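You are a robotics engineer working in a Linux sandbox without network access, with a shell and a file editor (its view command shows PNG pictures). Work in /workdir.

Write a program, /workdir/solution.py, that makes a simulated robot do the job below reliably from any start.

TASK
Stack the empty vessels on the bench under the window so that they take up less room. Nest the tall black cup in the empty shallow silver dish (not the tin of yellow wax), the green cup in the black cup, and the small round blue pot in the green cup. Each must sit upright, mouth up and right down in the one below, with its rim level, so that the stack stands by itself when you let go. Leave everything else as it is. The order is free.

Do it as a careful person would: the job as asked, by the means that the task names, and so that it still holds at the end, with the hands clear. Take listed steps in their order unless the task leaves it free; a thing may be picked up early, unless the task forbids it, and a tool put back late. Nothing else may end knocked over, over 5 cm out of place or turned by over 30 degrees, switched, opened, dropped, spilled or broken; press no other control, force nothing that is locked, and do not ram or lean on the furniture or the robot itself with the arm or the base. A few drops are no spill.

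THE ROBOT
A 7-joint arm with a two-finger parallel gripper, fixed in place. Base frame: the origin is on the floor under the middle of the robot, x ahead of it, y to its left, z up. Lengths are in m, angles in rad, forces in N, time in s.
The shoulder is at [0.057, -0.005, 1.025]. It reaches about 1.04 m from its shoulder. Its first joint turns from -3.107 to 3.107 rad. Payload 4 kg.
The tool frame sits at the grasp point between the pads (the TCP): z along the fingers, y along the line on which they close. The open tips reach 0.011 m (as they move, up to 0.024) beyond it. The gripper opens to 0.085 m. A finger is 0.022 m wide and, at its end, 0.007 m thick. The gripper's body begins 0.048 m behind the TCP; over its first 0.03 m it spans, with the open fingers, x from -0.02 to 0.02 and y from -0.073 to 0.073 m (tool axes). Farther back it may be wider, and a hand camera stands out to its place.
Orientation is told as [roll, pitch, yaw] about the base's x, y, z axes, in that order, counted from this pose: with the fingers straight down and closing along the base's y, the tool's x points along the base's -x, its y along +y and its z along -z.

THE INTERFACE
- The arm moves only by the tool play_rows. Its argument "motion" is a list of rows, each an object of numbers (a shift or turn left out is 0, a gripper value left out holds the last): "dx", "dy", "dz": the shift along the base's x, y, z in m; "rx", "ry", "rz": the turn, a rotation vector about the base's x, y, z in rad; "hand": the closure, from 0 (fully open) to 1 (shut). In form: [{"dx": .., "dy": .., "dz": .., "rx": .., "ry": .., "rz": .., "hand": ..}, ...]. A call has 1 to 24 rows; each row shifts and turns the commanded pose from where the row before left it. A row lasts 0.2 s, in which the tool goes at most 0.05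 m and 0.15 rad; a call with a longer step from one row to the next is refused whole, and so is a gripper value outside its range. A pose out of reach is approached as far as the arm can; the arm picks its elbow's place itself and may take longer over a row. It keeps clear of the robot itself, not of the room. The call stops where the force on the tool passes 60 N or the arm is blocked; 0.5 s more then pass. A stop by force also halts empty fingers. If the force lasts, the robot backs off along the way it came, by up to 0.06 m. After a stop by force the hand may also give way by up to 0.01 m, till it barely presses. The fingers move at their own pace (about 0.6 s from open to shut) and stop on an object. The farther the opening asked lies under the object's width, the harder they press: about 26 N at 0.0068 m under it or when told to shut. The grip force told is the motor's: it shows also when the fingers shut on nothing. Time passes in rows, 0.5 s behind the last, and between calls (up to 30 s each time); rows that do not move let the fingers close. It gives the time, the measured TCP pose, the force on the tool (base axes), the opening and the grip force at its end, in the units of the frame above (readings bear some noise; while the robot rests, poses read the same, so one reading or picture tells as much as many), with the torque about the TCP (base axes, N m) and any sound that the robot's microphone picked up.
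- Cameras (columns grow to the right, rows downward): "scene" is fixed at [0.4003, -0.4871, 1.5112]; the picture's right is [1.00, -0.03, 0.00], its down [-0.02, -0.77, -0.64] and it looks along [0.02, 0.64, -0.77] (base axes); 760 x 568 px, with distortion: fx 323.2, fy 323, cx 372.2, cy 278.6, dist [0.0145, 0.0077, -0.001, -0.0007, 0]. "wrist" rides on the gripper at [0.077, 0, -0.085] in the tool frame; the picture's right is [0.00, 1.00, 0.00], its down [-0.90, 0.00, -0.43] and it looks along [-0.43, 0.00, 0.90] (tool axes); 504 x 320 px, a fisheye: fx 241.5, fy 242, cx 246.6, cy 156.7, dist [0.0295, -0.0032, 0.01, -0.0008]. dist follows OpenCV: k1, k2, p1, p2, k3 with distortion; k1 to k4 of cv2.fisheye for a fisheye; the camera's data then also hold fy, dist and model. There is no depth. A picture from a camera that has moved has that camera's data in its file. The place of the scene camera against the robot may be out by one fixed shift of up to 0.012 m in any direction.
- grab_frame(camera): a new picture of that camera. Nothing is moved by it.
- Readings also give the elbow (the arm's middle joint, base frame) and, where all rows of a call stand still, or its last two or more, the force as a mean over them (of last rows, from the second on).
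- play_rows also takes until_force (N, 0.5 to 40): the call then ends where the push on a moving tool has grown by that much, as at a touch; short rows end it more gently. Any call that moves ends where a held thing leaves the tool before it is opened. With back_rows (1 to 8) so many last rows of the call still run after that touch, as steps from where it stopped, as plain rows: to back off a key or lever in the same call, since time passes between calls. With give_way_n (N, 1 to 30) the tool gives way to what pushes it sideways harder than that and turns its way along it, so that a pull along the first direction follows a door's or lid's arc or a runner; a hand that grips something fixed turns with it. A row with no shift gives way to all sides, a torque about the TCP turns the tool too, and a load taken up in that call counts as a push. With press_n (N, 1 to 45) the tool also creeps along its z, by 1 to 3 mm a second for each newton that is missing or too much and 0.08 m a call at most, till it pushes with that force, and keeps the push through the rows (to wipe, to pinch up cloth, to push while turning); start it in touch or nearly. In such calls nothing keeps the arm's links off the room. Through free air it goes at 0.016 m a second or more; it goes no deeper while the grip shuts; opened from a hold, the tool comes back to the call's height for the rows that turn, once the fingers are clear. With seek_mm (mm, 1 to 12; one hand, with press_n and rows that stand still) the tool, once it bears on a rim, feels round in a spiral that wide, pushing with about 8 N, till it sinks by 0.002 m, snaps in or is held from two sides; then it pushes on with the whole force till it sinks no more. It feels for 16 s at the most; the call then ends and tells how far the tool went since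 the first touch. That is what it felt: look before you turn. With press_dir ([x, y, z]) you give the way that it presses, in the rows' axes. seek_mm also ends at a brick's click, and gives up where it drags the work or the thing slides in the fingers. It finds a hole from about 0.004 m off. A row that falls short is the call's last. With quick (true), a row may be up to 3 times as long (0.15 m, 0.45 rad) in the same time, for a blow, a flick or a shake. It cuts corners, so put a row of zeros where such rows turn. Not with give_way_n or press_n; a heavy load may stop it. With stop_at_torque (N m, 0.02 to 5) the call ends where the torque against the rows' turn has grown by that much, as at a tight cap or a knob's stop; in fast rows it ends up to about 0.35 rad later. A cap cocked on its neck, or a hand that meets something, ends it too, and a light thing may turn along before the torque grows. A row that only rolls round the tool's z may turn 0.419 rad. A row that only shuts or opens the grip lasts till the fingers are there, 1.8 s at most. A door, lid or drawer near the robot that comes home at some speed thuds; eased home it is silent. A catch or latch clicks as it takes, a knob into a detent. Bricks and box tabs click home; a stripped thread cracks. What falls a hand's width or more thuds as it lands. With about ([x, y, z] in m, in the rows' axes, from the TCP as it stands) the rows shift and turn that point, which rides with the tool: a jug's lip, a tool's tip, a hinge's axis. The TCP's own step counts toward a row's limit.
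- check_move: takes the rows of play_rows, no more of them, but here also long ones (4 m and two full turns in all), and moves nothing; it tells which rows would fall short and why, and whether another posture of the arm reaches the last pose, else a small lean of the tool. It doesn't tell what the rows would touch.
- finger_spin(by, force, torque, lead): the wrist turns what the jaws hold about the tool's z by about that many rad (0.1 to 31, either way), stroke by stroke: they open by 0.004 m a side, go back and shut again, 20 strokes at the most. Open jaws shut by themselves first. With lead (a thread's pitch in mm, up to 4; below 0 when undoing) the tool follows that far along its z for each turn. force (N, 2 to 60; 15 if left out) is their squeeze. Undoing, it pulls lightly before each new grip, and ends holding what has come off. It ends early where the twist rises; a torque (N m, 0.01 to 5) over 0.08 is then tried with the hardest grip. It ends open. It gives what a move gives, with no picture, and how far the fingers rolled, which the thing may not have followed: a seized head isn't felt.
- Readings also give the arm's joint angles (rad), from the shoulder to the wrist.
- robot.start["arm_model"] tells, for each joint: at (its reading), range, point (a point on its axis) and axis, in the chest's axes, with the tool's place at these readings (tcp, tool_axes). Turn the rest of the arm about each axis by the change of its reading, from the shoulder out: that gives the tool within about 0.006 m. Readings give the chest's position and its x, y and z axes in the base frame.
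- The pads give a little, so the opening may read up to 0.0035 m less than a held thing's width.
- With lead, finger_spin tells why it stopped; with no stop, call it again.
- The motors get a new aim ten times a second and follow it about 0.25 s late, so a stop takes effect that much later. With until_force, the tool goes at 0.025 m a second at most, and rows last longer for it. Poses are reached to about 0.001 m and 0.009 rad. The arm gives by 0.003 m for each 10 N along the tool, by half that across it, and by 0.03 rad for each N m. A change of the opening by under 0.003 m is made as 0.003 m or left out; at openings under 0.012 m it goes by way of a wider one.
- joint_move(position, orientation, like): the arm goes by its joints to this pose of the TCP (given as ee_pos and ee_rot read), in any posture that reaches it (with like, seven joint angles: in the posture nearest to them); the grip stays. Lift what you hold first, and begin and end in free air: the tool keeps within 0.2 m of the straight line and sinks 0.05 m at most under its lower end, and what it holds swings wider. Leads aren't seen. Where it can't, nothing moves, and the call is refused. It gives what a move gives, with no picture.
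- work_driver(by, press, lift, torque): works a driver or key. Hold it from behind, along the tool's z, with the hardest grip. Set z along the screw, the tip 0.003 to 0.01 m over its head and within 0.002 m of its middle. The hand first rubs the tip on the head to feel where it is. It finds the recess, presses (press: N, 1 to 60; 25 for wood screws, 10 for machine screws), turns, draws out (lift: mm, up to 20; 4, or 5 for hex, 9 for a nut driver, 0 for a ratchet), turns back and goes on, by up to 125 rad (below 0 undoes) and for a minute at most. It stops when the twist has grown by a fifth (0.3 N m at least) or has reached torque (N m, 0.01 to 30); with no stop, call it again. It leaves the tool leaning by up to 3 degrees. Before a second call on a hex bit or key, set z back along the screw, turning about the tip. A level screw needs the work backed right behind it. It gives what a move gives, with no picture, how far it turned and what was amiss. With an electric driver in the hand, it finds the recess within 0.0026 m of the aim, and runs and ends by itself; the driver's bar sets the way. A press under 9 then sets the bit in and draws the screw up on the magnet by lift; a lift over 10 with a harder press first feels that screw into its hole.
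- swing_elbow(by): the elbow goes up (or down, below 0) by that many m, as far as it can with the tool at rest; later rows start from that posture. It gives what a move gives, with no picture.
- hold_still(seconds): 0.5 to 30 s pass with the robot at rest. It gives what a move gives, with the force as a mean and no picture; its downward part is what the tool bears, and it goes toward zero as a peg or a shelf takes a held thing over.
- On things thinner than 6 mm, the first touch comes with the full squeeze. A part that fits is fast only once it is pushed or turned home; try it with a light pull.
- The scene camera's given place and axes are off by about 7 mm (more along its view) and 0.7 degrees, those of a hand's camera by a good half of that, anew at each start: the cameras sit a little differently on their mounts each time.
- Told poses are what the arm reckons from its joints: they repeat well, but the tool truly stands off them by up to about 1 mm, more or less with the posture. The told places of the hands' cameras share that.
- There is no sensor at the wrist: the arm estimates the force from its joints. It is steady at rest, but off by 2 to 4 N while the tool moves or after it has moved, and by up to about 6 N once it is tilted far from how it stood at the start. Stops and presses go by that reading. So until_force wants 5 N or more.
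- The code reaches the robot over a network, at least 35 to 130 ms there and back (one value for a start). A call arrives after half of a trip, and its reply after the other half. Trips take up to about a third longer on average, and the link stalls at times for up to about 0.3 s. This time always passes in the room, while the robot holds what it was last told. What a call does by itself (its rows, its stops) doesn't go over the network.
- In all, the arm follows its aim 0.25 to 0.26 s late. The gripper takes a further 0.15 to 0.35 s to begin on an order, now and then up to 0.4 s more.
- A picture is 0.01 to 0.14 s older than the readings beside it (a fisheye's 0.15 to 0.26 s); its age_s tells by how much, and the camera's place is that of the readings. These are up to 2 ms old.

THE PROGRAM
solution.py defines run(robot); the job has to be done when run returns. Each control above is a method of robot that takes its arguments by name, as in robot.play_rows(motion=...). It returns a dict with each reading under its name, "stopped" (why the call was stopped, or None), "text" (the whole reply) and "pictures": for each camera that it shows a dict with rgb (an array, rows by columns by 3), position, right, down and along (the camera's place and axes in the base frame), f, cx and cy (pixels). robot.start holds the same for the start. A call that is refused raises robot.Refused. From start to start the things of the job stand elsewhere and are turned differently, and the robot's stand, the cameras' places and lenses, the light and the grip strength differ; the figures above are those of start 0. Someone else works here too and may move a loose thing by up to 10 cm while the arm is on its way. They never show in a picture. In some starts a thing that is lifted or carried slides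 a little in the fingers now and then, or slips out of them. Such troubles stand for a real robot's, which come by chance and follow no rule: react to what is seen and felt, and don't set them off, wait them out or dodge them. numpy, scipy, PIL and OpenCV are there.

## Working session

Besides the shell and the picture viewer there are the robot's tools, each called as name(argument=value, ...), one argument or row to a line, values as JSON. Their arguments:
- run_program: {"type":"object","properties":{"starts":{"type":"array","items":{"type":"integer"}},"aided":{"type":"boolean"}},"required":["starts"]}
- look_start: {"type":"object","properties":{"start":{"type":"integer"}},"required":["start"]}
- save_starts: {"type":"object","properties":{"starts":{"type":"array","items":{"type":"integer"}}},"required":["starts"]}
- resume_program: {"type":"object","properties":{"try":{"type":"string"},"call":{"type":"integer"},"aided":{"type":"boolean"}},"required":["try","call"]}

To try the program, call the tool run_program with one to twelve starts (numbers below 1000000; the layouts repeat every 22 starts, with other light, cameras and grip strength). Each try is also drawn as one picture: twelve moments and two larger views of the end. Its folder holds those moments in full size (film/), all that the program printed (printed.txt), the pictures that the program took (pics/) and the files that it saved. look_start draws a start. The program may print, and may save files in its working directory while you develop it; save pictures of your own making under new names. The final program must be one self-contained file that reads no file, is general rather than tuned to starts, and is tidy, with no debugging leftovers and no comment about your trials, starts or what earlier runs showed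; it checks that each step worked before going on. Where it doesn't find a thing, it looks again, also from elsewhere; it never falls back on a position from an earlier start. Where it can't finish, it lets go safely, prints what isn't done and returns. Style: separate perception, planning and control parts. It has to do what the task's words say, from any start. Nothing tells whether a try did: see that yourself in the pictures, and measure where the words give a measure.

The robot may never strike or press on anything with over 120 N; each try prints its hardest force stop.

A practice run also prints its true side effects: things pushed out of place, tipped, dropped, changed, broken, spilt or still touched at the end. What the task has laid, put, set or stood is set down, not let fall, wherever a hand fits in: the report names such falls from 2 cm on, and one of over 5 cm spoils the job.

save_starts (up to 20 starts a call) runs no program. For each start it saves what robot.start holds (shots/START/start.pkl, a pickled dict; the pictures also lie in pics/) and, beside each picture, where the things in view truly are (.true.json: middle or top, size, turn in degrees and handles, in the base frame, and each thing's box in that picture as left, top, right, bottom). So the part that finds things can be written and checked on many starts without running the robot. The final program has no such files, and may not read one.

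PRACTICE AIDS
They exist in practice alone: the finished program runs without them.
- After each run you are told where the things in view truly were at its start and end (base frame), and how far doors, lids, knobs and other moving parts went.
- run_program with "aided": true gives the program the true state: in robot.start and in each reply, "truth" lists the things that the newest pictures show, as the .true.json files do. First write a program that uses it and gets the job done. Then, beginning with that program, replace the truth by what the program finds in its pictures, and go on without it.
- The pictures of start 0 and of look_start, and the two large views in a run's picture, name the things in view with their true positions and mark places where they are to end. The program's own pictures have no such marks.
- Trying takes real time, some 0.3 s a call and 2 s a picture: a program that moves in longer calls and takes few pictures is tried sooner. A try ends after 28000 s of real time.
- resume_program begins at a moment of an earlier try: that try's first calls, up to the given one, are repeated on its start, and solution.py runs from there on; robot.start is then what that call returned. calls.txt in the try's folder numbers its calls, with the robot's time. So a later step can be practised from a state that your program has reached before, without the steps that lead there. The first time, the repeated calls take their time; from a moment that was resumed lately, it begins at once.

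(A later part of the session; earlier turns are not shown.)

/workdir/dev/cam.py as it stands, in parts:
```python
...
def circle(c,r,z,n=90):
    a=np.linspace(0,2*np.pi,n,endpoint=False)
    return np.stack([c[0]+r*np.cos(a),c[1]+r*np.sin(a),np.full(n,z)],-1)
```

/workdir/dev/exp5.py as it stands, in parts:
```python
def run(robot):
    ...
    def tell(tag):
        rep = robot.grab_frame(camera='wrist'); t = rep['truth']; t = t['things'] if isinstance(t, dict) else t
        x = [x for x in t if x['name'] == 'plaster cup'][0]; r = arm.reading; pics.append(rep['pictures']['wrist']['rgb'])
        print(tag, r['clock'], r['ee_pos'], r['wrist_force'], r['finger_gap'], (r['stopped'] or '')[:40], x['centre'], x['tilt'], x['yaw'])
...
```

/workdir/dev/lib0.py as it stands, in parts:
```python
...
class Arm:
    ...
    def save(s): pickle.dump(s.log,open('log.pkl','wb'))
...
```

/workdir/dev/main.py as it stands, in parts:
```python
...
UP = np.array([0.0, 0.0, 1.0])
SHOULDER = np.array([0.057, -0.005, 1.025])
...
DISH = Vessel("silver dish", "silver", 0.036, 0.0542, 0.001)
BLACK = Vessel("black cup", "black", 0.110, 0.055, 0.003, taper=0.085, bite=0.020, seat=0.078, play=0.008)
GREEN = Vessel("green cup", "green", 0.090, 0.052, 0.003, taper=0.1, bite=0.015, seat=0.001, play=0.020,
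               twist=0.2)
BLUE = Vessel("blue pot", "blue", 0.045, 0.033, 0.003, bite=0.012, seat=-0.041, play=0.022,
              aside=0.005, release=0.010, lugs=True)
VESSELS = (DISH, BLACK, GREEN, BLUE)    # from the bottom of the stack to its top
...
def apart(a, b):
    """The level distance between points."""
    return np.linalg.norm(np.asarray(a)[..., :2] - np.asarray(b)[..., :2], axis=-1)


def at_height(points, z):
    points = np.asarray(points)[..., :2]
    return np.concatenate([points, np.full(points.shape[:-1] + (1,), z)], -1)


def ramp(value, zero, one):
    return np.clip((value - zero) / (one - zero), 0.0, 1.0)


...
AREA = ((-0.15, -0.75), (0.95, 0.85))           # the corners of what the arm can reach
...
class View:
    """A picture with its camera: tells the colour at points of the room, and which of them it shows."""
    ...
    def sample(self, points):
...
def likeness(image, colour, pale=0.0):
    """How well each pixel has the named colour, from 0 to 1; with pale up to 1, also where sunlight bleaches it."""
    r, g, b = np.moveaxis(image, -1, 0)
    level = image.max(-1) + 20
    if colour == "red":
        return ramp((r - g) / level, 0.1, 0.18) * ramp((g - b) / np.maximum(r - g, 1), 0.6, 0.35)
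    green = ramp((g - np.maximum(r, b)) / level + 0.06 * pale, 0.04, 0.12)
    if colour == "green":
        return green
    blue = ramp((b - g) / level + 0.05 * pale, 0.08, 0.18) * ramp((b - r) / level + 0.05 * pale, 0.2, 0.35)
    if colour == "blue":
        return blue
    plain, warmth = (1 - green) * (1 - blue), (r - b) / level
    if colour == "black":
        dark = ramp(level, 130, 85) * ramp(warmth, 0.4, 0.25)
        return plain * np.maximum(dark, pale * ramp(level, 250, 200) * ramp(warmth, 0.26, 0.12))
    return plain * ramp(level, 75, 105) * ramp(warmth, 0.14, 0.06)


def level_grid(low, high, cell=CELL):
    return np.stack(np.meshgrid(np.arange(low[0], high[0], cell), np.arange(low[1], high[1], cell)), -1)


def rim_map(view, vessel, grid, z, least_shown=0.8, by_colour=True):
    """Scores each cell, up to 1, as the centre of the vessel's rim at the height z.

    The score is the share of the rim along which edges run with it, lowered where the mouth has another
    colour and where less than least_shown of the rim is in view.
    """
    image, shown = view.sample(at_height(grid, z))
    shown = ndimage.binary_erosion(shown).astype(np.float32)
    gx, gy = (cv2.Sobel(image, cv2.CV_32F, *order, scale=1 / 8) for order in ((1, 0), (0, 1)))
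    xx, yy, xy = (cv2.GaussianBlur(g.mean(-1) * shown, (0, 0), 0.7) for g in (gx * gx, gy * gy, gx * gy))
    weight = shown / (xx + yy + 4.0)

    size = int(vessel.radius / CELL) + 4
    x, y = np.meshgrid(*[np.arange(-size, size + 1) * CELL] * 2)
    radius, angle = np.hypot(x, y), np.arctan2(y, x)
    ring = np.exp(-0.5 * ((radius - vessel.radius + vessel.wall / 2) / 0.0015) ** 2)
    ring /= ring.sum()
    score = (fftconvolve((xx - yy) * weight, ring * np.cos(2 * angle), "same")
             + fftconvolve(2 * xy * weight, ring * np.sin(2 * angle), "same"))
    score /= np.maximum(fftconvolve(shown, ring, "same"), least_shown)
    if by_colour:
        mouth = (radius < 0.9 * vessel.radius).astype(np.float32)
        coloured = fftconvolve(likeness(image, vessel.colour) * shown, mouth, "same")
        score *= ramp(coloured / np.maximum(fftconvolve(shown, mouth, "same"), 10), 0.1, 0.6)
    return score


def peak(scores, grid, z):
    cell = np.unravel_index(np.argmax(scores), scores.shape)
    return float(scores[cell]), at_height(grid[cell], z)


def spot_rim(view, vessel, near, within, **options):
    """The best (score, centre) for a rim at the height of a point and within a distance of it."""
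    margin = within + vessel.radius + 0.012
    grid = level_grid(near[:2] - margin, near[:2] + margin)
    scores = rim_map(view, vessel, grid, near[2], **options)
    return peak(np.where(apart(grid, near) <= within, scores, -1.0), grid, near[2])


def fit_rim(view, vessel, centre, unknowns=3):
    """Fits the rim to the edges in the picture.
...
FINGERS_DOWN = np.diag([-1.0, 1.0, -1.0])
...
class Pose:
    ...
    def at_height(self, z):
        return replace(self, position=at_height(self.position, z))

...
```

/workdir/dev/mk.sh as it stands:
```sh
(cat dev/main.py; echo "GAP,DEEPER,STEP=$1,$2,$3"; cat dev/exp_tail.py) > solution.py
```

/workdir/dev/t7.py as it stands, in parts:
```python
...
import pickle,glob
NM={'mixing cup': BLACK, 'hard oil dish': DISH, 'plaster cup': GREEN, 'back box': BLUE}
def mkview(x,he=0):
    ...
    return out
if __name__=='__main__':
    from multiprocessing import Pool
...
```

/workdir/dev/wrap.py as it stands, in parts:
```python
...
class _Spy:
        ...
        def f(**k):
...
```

```bash
cd /workdir && python - <<'EOF'
import pickle, numpy as np, sys
sys.path.insert(0,'dev')
from main import *
from PIL import Image
L = pickle.load(open('/workdir/runs/026_start49/log.pkl','rb'))
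L2 = pickle.load(open('/workdir/runs/025_start49/log.pkl','rb'))
g=[i for i,p in enumerate(L) if p['tag'].startswith('glance')]
print(g)
ps=[L[g[3]], L2[41]]
rows=[]
for p in ps:
    rgb=np.asarray(p['pic']['rgb'],np.uint8)
    im=cv2.GaussianBlur(rgb.astype(np.float32),(0,0),0.7)
    m=(likeness(im,'black')*255).astype(np.uint8)
    rows.append(np.vstack([rgb,np.dstack([m]*3)]))
    v=View(p['pic'],(p['p'],Rotation.from_euler('xyz',p['rot']).as_matrix()@FINGERS_DOWN,p['gap']))
    print(p['p'],p['rot'],spot_rim(v,BLACK,np.array([0.406,0.197,1.01]),0.02),spot_rim(v,BLACK,np.array([0.406,0.197,1.01]),0.02,by_colour=False))
Image.fromarray(np.hstack(rows)).resize((1512,960)).save('pics/b.png')
EOF
```

```text
[14, 17, 18, 21, 33, 45, 56]
[0.4041 0.1421 1.1194] [-0.086, 0.0, -3.122] (0.5888611429153672, array([0.403, 0.196, 1.01 ])) (0.7475033542066831, array([0.403, 0.196, 1.01 ]))
[0.403  0.1412 1.1206] [-0.084, -0.005, -3.117] (0.6191006310114209, array([0.403, 0.196, 1.01 ])) (0.7442109665173299, array([0.403, 0.196, 1.01 ]))
```

View /workdir/pics/b.png

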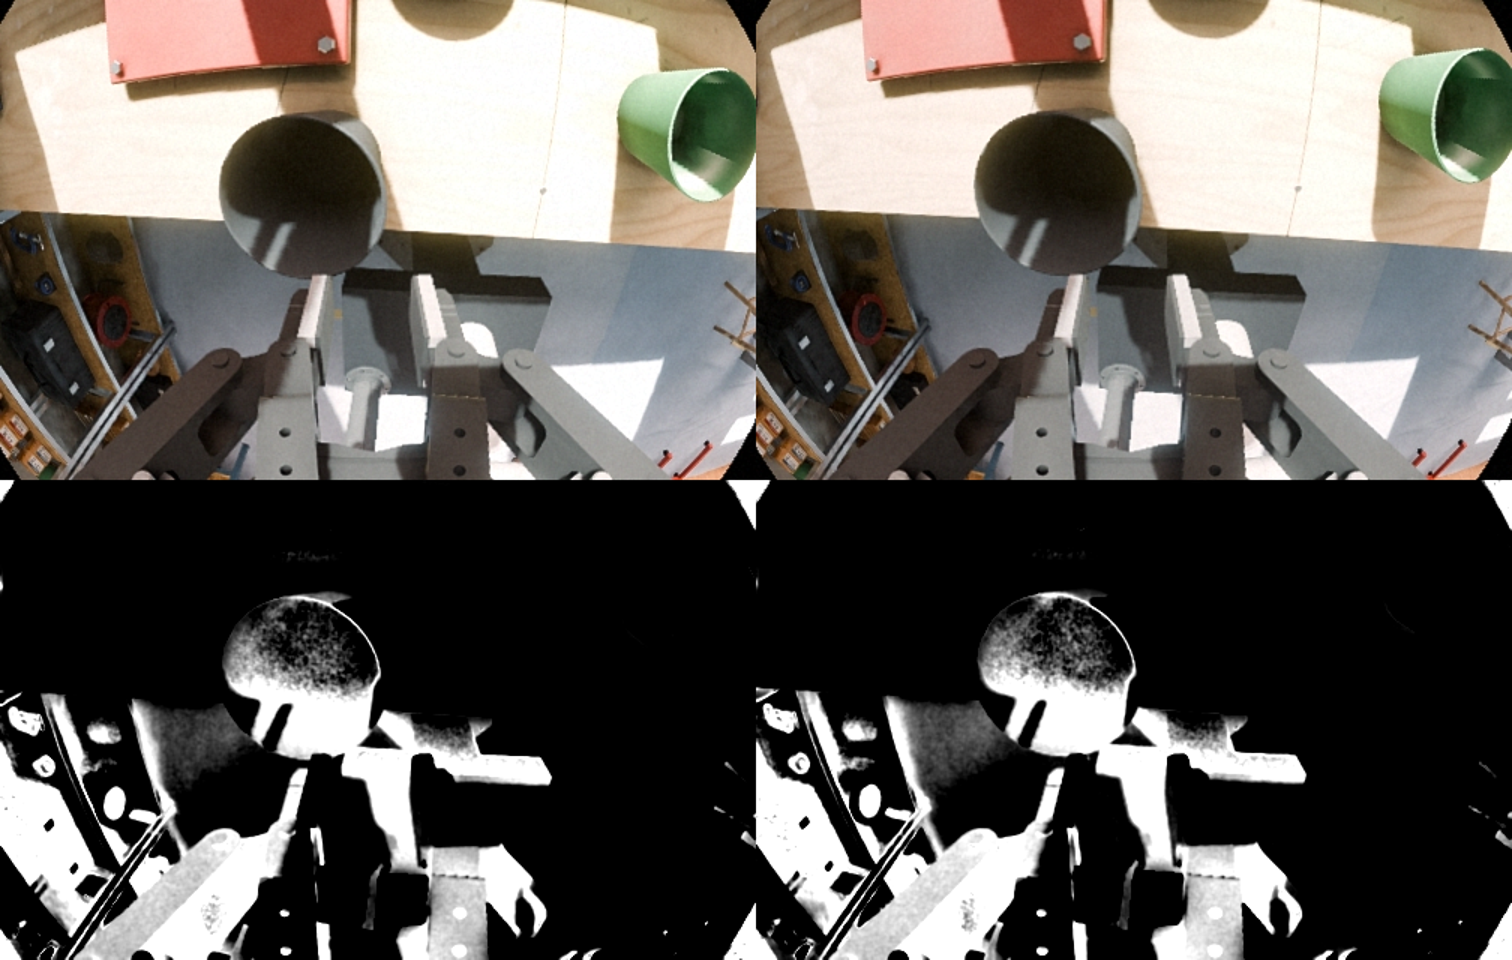

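```bash
cd /workdir && python - <<'EOF'
s = open('dev/main.py').read()
s = s.replace("dark = ramp(level, 130, 85) * ramp(warmth, 0.4, 0.25)\n", "dark = np.maximum(ramp(level, 130, 85) * ramp(warmth, 0.4, 0.25), ramp(level, 80, 60))\n")
open('dev/main.py', 'w').write(s)
EOF
ls runs/*/log.pkl | wc -l
cat > dev/t12.py <<'EOF'
import pickle, numpy as np, sys, glob
sys.path.insert(0,'dev')
from main import *
from multiprocessing import Pool
NM = {'mixing cup': BLACK, 'hard oil dish': DISH, 'plaster cup': GREEN, 'back box': BLUE}
def one(f):
    out=[]
    for i,p in enumerate(pickle.load(open(f,'rb'))):
        if not p['tag'].startswith('glance') or not p['truth']: continue
        v=View(p['pic'],(p['p'],Rotation.from_euler('xyz',p['rot']).as_matrix()@FINGERS_DOWN,p['gap']))
        c=[(apart(np.array(t['centre']),p['p']),NM[n],t) for n,t in p['truth'].items() if n in NM]
        c=[x for x in c if x[0]<0.075]
        if not c: continue
        d,ves,t=max(c,key=lambda x:VESSELS.index(x[1]))
        if t['tilt']>5: continue
        rim=np.array(t['centre'])+UP*ves.height/2
        a=spot_rim(v,ves,rim,0.01)[0]; b=spot_rim(v,ves,rim,0.01,by_colour=False)[0]
        out.append((ves.colour, rim[2]>ves.standing+0.01 or any(apart(np.array(x[2]['centre']),rim)<0.02 for x in c if x[1] is not ves), a,b,f.split('/')[1],i,p['tag']))
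    return out
if __name__=='__main__':
    R=sum(Pool(2).map(one,sorted(glob.glob(sys.argv[1] if len(sys.argv)>1 else 'runs/*/log.pkl'))),[])
    for col in ('silver','black','green','blue'):
        for nested in (False,True):
            r=sorted([x for x in R if x[0]==col and x[1]==nested],key=lambda x:x[2])
            if r: print(col,nested,len(r),np.round(np.percentile([x[2] for x in r],[0,5,25,50]),2),[(round(x[2],2),round(x[3],2),x[4],x[5]) for x in r[:3]])
EOF
time python dev/t12.py
```

```text
48
silver False 28 [0.79 0.81 0.87 0.89] [(0.79, 0.79, '012_start54', 6), (0.79, 0.79, '012_start54', 13), (0.84, 0.84, '012_start44', 7)]
black False 69 [0.03 0.68 0.88 0.93] [(0.03, 0.03, '011_start2', 7), (0.26, 0.26, '016_start45', 8), (0.66, 0.66, '012_start49', 8)]
black True 26 [0.79 0.82 0.9  0.92] [(0.79, 0.9, '012_start51', 13), (0.8, 0.8, '012_start54', 18), (0.85, 0.85, '012_start49', 11)]
green False 63 [0.79 0.82 0.88 0.91] [(0.79, 0.79, '012_start49', 13), (0.81, 0.81, '020_start49', 32), (0.81, 0.81, '012_start54', 20)]
green True 44 [0.87 0.91 0.92 0.93] [(0.87, 0.87, '016_start47', 17), (0.88, 0.88, '012_start53', 17), (0.91, 0.91, '010_start9', 37)]
blue False 89 [0.08 0.84 0.86 0.88] [(0.08, 0.13, '012_start54', 25), (0.82, 0.82, '012_start51', 20), (0.83, 0.83, '016_start45', 26)]
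blue True 17 [0.77 0.82 0.84 0.85] [(0.77, 0.77, '016_start47', 22), (0.83, 0.83, '016_start50', 20), (0.83, 0.83, '012_start50', 20)]
real	0m2.196s
user	0m2.722s
sys	0m0.764s
```

```bash
cd /workdir && python - <<'EOF'
import pickle, numpy as np, sys
from PIL import Image
ims=[]
for r,i in (('011_start2',7),('016_start45',8),('012_start54',25),('012_start49',8)):
    L = pickle.load(open(f'runs/{r}/log.pkl','rb')); p=L[i]
    print(r,p['tag'],p['p'],{n:t['centre'] for n,t in p['truth'].items() if n in('mixing cup','back box')})
    ims.append(np.asarray(p['pic']['rgb'],np.uint8))
Image.fromarray(np.vstack([np.hstack(ims[:2]),np.hstack(ims[2:])])).save('pics/b.png')
EOF
grep -A3 "pic 8 " runs/016_start45/events.txt | cut -c1-150;  grep -A3 "pic 25 " runs/012_start54/events.txt | cut -c1-150
```

```text
011_start2 glance pick [0.3113 0.2701 1.0638] {'mixing cup': [0.32, 0.322, 0.955], 'back box': [0.689, -0.028, 0.923]}
016_start45 glance pick [0.3666 0.4141 1.0636] {'mixing cup': [0.347, 0.427, 0.956], 'back box': [0.585, -0.018, 0.923]}
012_start54 glance pick [ 0.5132 -0.0995  1.0068] {'mixing cup': [0.392, 0.246, 0.959], 'back box': [0.548, -0.059, 0.923]}
012_start49 glance pick [0.3529 0.1836 1.0638] {'mixing cup': [0.406, 0.197, 0.955], 'back box': [0.438, -0.387, 0.923]}
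  pic 8 ['glance', 'pick']
    spot_rim black [0.3118 0.4267 1.01  ] 0.88 (0.13,){} err=[-35.2  -0.3  -1. ] tilt=1
    fit_rim black [0.3118 0.4247 1.0116] 0.00 (){'unknowns': 3} err=[-35.2  -2.3   0.6] tilt=1
  play_rows t=26.4 p=[0.3658, 0.4142, 1.0458] r=[0.079, -0.005, 1.379] gap=0.0304 gf=0.1 F=[-0.5, -1.0, 0.7] q=[0.862, 0.529, -0.049, 1.15, -0.047, 1.
  pic 25 ['glance', 'pick']
    spot_rim blue [ 0.5425 -0.0866  0.945 ] 0.86  (0.13,){} err=[ -5.5 -27.6  -0.5] tilt=0
    fit_rim blue [ 0.5405 -0.0876  0.949 ] 0.00 115 (){} err=[ -7.5 -28.6   3.5] tilt=0
  play_rows t=113.8 p=[0.5147, -0.1018, 0.9823] r=[-0.005, 0.002, 2.074] gap=0.03 gf=0.1 F=[-1.1, -1.3, 2.7] q=[-0.094, 0.422, 0.194, 1.536, -0.087, 1
```

View /workdir/pics/b.png

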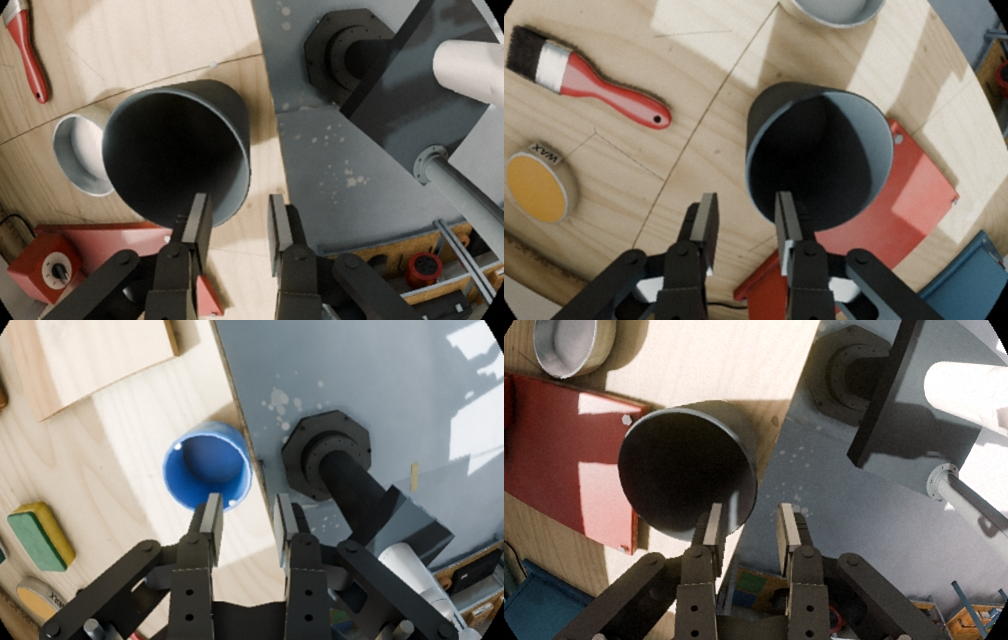

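```bash
cd /workdir && cp dev/main.py /tmp/m0.py; for s in 1.0 1.3; do sed -i "s/np.float32), (0, 0), [0-9.]*)$/np.float32), (0, 0), $s)/" dev/main.py; grep -n "self.rgb = " dev/main.py; python dev/t12.py | cut -c1-170; done; cp /tmp/m0.py dev/main.py; ls dev; sed -n 1,40p dev/t9.py
```

```text
104:        self.rgb = cv2.GaussianBlur(np.asarray(picture["rgb"], np.float32), (0, 0), 1.0)
silver False 28 [0.79 0.8  0.87 0.88] [(0.79, 0.79, '012_start54', 13), (0.79, 0.79, '012_start54', 6), (0.83, 0.83, '012_start44', 7)]
black False 69 [0.03 0.69 0.88 0.93] [(0.03, 0.03, '011_start2', 7), (0.27, 0.27, '016_start45', 8), (0.66, 0.66, '012_start49', 8)]
black True 26 [0.78 0.82 0.9  0.91] [(0.78, 0.9, '012_start51', 13), (0.81, 0.81, '012_start54', 18), (0.84, 0.84, '012_start49', 11)]
green False 63 [0.79 0.82 0.87 0.9 ] [(0.79, 0.79, '012_start49', 13), (0.8, 0.8, '020_start49', 32), (0.81, 0.81, '012_start54', 20)]
green True 44 [0.87 0.91 0.91 0.92] [(0.87, 0.87, '016_start47', 17), (0.87, 0.87, '012_start53', 17), (0.9, 0.9, '010_start9', 37)]
blue False 89 [0.08 0.84 0.87 0.88] [(0.08, 0.13, '012_start54', 25), (0.82, 0.82, '012_start51', 20), (0.83, 0.83, '012_start53', 19)]
blue True 17 [0.76 0.81 0.84 0.85] [(0.76, 0.76, '016_start47', 22), (0.83, 0.83, '012_start50', 20), (0.83, 0.83, '016_start50', 20)]
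104:        self.rgb = cv2.GaussianBlur(np.asarray(picture["rgb"], np.float32), (0, 0), 1.3)
silver False 28 [0.78 0.8  0.86 0.88] [(0.78, 0.78, '012_start54', 13), (0.79, 0.79, '012_start54', 6), (0.82, 0.82, '012_start44', 7)]
black False 69 [0.03 0.69 0.88 0.93] [(0.03, 0.03, '011_start2', 7), (0.27, 0.27, '016_start45', 8), (0.66, 0.66, '012_start49', 8)]
black True 26 [0.78 0.82 0.89 0.91] [(0.78, 0.9, '012_start51', 13), (0.81, 0.81, '012_start54', 18), (0.83, 0.83, '012_start49', 11)]
green False 63 [0.78 0.81 0.87 0.9 ] [(0.78, 0.78, '012_start49', 13), (0.79, 0.79, '020_start49', 32), (0.8, 0.8, '020_start49', 29)]
green True 44 [0.86 0.9  0.91 0.92] [(0.86, 0.86, '016_start47', 17), (0.87, 0.87, '012_start53', 17), (0.9, 0.9, '010_start9', 37)]
blue False 89 [0.08 0.84 0.87 0.88] [(0.08, 0.13, '012_start54', 25), (0.82, 0.82, '012_start51', 20), (0.83, 0.83, '016_start50', 17)]
blue True 17 [0.75 0.81 0.84 0.84] [(0.75, 0.75, '016_start47', 22), (0.82, 0.82, '016_start50', 20), (0.83, 0.83, '012_start50', 20)]
a.png
b.png
cam.py
crops.png
crops.py
data.py
ev.sh
exp2.py
exp3.py
exp4.py
exp5.py
exp_tail.py
grip.py
lib0.py
list.py
m0.png
m12.png
m18.png
m6.png
main.py
main_v1.py
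mk.sh
mont.py
ov.py
per.py
polar.py
t1.py
t10.py
t11.py
t12.py
t2.py
t3.py
t4.py
t5.py
t6.py
t7.py
t8.py
t9.py
wrap.py
from t7 import *
from PIL import Image
ims=[]
for r,k in (('019_start49',9),('019_start49',17),('011_start2',23),('011_start2',32)):
    x=pickle.load(open(f'/workdir/runs/{r}/log.pkl','rb'))[k]; c=np.array(x['truth']['plaster cup']['centre'])
    g=level_grid(c-0.12,c+0.12,0.001); im,sh=mkview(x).sample(at_height(g,0.9475))
    ims.append(np.vstack([im*(0.4+0.6*sh[...,None]),np.repeat(255*likeness(im,'green')[...,None],3,2)])[:480,:240])
Image.fromarray(np.hstack(ims).clip(0,255).astype(np.uint8)).save('/tmp/a.png')
```

```bash
cd /workdir && cat > dev/t13.py <<'EOF'
import pickle, numpy as np, sys, glob
sys.path.insert(0,'dev')
from main import *
from multiprocessing import Pool
NM = {'mixing cup': BLACK, 'hard oil dish': DISH, 'plaster cup': GREEN, 'back box': BLUE}
def one(f):
    L=pickle.load(open(f,'rb')); S=[]
    for p in L[1:]:
        if not p['tag'].startswith(('sweep','survey')) or p['cam']!='wrist': break
        S.append(p)
    if not S: return []
    grid=level_grid(*AREA); ok=(apart(grid,SHOULDER)>0.22)&(apart(grid,SHOULDER)<0.85); out=[]
    V=[View(p['pic'],(p['p'],Rotation.from_euler('xyz',p['rot']).as_matrix()@FINGERS_DOWN,p['gap'])) for p in S]
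    for n,ves in NM.items():
        if n not in S[-1]['truth']: continue
        c=np.array(S[-1]['truth'][n]['centre']); m=np.max([rim_map(v,ves,grid,ves.standing) for v in V],0)*ok
        near=apart(grid,c)<0.03
        out.append((ves.colour,m[near].max(),m[~near].max(),f.split('/')[1]))
    return out
if __name__=='__main__':
    fs={int(f.split('start')[1].split('/')[0]):f for f in sorted(glob.glob(sys.argv[1] if len(sys.argv)>1 else 'runs/*/log.pkl'))}
    R=sum(Pool(2).map(one,list(fs.values())),[])
    for col in ('silver','black','green','blue'):
        r=[x for x in R if x[0]==col]
        print(col,len(r),'true',[(round(x[1],2),x[3]) for x in sorted(r,key=lambda x:x[1])[:3]],'false',[(round(x[2],2),x[3]) for x in sorted(r,key=lambda x:-x[2])[:3]])
EOF
time python dev/t13.py; sed -i 's/weight = shown \/ (xx + yy + 4.0)/weight = shown \/ (xx + yy + 0.5 + image.mean(-1) \/ 35)/' dev/main.py; python dev/t13.py;  python dev/t12.py | cut -c1-170
```

```text
silver 20 true [(np.float64(0.82), '012_start55'), (np.float64(0.83), '011_start6'), (np.float64(0.84), '012_start44')] false [(np.float64(0.72), '011_start6'), (np.float64(0.71), '012_start55'), (np.float64(0.7), '016_start52')]
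black 20 true [(np.float64(0.83), '016_start48'), (np.float64(0.84), '011_start4'), (np.float64(0.85), '026_start49')] false [(np.float64(0.66), '012_start46'), (np.float64(0.65), '016_start2'), (np.float64(0.63), '011_start16')]
green 20 true [(np.float64(0.83), '012_start46'), (np.float64(0.84), '016_start2'), (np.float64(0.87), '010_start9')] false [(np.float64(0.7), '012_start44'), (np.float64(0.69), '012_start51'), (np.float64(0.67), '016_start48')]
blue 20 true [(np.float64(0.84), '016_start48'), (np.float64(0.85), '012_start51'), (np.float64(0.85), '011_start4')] false [(np.float64(0.62), '016_start52'), (np.float64(0.59), '011_start17'), (np.float64(0.59), '012_start46')]
silver 20 true [(np.float64(0.8), '012_start55'), (np.float64(0.83), '012_start44'), (np.float64(0.83), '011_start6')] false [(np.float64(0.74), '011_start6'), (np.float64(0.7), '016_start52'), (np.float64(0.68), '011_start5')]
black 20 true [(np.float64(0.84), '016_start48'), (np.float64(0.85), '011_start4'), (np.float64(0.85), '026_start49')] false [(np.float64(0.66), '012_start46'), (np.float64(0.66), '016_start2'), (np.float64(0.64), '011_start16')]
green 20 true [(np.float64(0.83), '012_start46'), (np.float64(0.84), '016_start2'), (np.float64(0.86), '010_start9')] false [(np.float64(0.71), '012_start44'), (np.float64(0.7), '012_start51'), (np.float64(0.68), '016_start48')]
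blue 20 true [(np.float64(0.85), '016_start48'), (np.float64(0.85), '012_start51'), (np.float64(0.85), '011_start4')] false [(np.float64(0.64), '016_start52'), (np.float64(0.62), '010_start0'), (np.float64(0.62), '016_start47')]
silver False 28 [0.77 0.79 0.87 0.88] [(0.77, 0.77, '012_start54', 13), (0.77, 0.77, '012_start54', 6), (0.83, 0.83, '012_start44', 7)]
black False 69 [0.06 0.68 0.88 0.93] [(0.06, 0.06, '011_start2', 7), (0.31, 0.31, '016_start45', 8), (0.66, 0.66, '012_start49', 8)]
black True 26 [0.79 0.81 0.9  0.92] [(0.79, 0.9, '012_start51', 13), (0.8, 0.8, '012_start54', 18), (0.86, 0.86, '012_start49', 11)]
green False 63 [0.79 0.81 0.88 0.91] [(0.79, 0.79, '012_start49', 13), (0.8, 0.8, '012_start54', 20), (0.81, 0.81, '020_start49', 32)]
green True 44 [0.87 0.91 0.92 0.93] [(0.87, 0.87, '016_start47', 17), (0.88, 0.88, '012_start53', 17), (0.91, 0.91, '010_start9', 37)]
blue False 89 [0.07 0.84 0.86 0.88] [(0.07, 0.13, '012_start54', 25), (0.82, 0.82, '012_start51', 20), (0.83, 0.83, '012_start53', 19)]
blue True 17 [0.78 0.82 0.85 0.86] [(0.78, 0.78, '016_start47', 22), (0.83, 0.83, '012_start50', 20), (0.84, 0.84, '016_start50', 20)]
real	0m41.722s
user	1m17.033s
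sys	0m1.696s
```

```bash
cd /workdir && cp /tmp/m0.py dev/main.py && python - <<'EOF'
import pickle, numpy as np, sys
sys.path.insert(0,'dev')
from main import *
for r,i in (('012_start49',7),('012_start49',8),('026_start49',21)):
    p = pickle.load(open(f'runs/{r}/log.pkl','rb'))[i]
    v=View(p['pic'],(p['p'],Rotation.from_euler('xyz',p['rot']).as_matrix()@FINGERS_DOWN,p['gap']))
    print(r,i,[round(spot_rim(v,BLACK,np.array([0.406,0.197,1.01+dz]),0.02)[0],2) for dz in np.arange(-4,5)*0.003], fit_rim(v,BLACK,[0.403,0.196,1.01]).centre)
EOF
grep -h "fit_rim black.*unknowns': 3" runs/01[2-6]*/events.txt | sed 's/.*err=//' | tr '\n' ' ' | cut -c1-1800
```

```text
012_start49 7 [0.88, 0.87, 0.85, 0.82, 0.79, 0.74, 0.69, 0.64, 0.61] [0.40571253 0.20065783 1.0004    ]
012_start49 8 [0.84, 0.83, 0.79, 0.72, 0.66, 0.6, 0.53, 0.5, 0.46] [0.40370952 0.2008036  1.0012    ]
026_start49 21 [0.81, 0.81, 0.81, 0.78, 0.75, 0.69, 0.62, 0.57, 0.54] [0.40179567 0.19754241 1.0004    ]
[-3.9  3.7  4.8] tilt=0 [-3.7  3.9  0. ] tilt=0 [-2.2  3.2  2.4] tilt=0 [0.8 1.7 2. ] tilt=0 [-35.2  -2.3   0.6] tilt=1 [ 2.4  1.3 -0.8] tilt=0 [0.9 1.5 1.2] tilt=0 [ 1.1  0.4 -0.4] tilt=0 [1.4 0.8 0.8] tilt=0 [ 0.1 -4.7  4. ] tilt=0 [-0.  -4.5 -1.2] tilt=0 [-2.   2.8  0. ] tilt=0 [-0.5 -1.6  6.4] tilt=0 [-2.2 -2.5  0.8] tilt=0 [-0.5 -0.1 -2.8] tilt=0 [-0.6  1.1 -2.4] tilt=0 [ 0.  -0.5  0. ] tilt=0 [-0.3  1.7  0. ] tilt=0 [2.  5.5 2. ] tilt=0 [1.8 5.1 0. ] tilt=0 [2.3 5.1 0. ] tilt=0 [ 2.5 -2.3  0.4] tilt=0 [ 2.1 -2.2  0.4] tilt=0 [-4.   3.7  1.6] tilt=0 
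```

```bash
cd /workdir && cat > dev/t14.py <<'EOF'
from t13 import *
from PIL import Image
def two(f):
    L=pickle.load(open(f,'rb')); S=[]
    for p in L[1:]:
        if not p['tag'].startswith(('sweep','survey')) or p['cam']!='wrist': break
        S.append(p)
    if not S: return []
    grid=level_grid(*AREA); ok=(apart(grid,SHOULDER)>0.22)&(apart(grid,SHOULDER)<0.85); out=[]
    V=[View(p['pic'],(p['p'],Rotation.from_euler('xyz',p['rot']).as_matrix()@FINGERS_DOWN,p['gap'])) for p in S]
    for n,ves in NM.items():
        if n not in S[-1]['truth']: continue
        c=np.array(S[-1]['truth'][n]['centre']); far=apart(grid,c)>0.03
        s,rim,v=max(((*peak(rim_map(v,ves,grid,ves.standing)*ok*far,grid,ves.standing),v) for v in V),key=lambda x:x[0])
        im,sh=v.sample(at_height(level_grid(rim[:2]-0.09,rim[:2]+0.0899,0.001),rim[2]))
        im=np.ascontiguousarray((im*(0.5+0.5*sh[...,None]))[:180,:180].astype(np.uint8))
        cv2.circle(im,(90,90),int(ves.radius*1000),(255,0,255),1); cv2.putText(im,f"{s:.2f} {rim[0]:.2f},{rim[1]:.2f}",(2,12),0,0.45,(255,255,0))
        out.append((ves.colour,s,im))
    return out
if __name__=='__main__':
    fs={int(f.split('start')[1].split('/')[0]):f for f in sorted(glob.glob('runs/*/log.pkl'))}
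    R=sum(Pool(2).map(two,list(fs.values())),[])
    Image.fromarray(np.vstack([np.hstack([x[2] for x in sorted([x for x in R if x[0]==col],key=lambda x:-x[1])[:7]]) for col in ('silver','black','green','blue')])).save('pics/b.png')
EOF
PYTHONPATH=dev python dev/t14.py
```

```text
Traceback (most recent call last):
  File "/workdir/dev/t14.py", line 1, in <module>
    from t13 import *
  File "/workdir/dev/t13.py", line 3, in <module>
    from main import *
  File "/workdir/dev/main.py", line 12, in <module>
    import cv2
ModuleNotFoundError: No module named 'cv2'
```

View /workdir/pics/b.png

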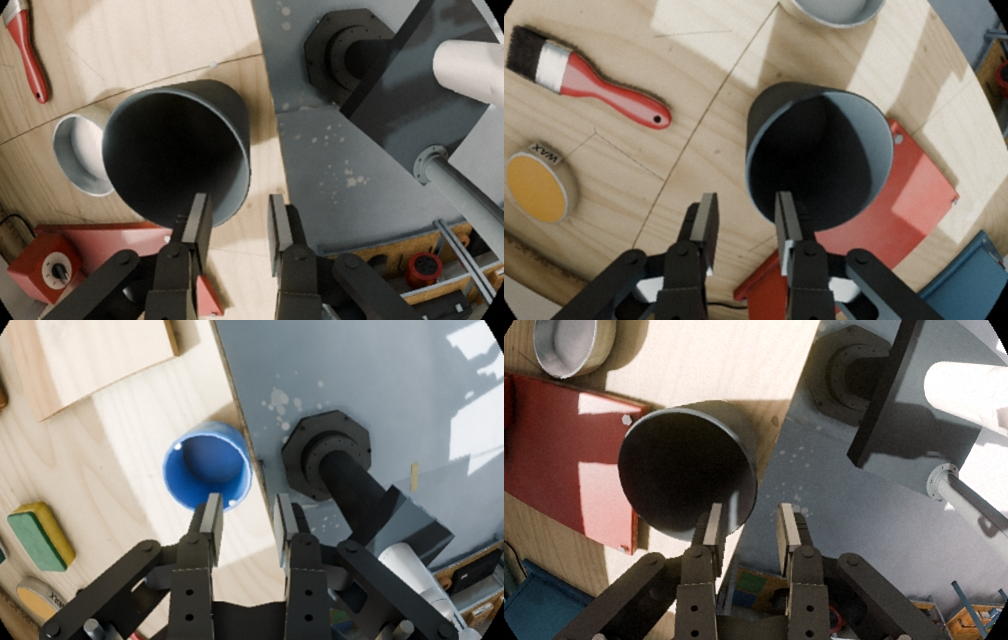

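```bash
cd /workdir && python dev/t14.py
```

```text
(no output)
```

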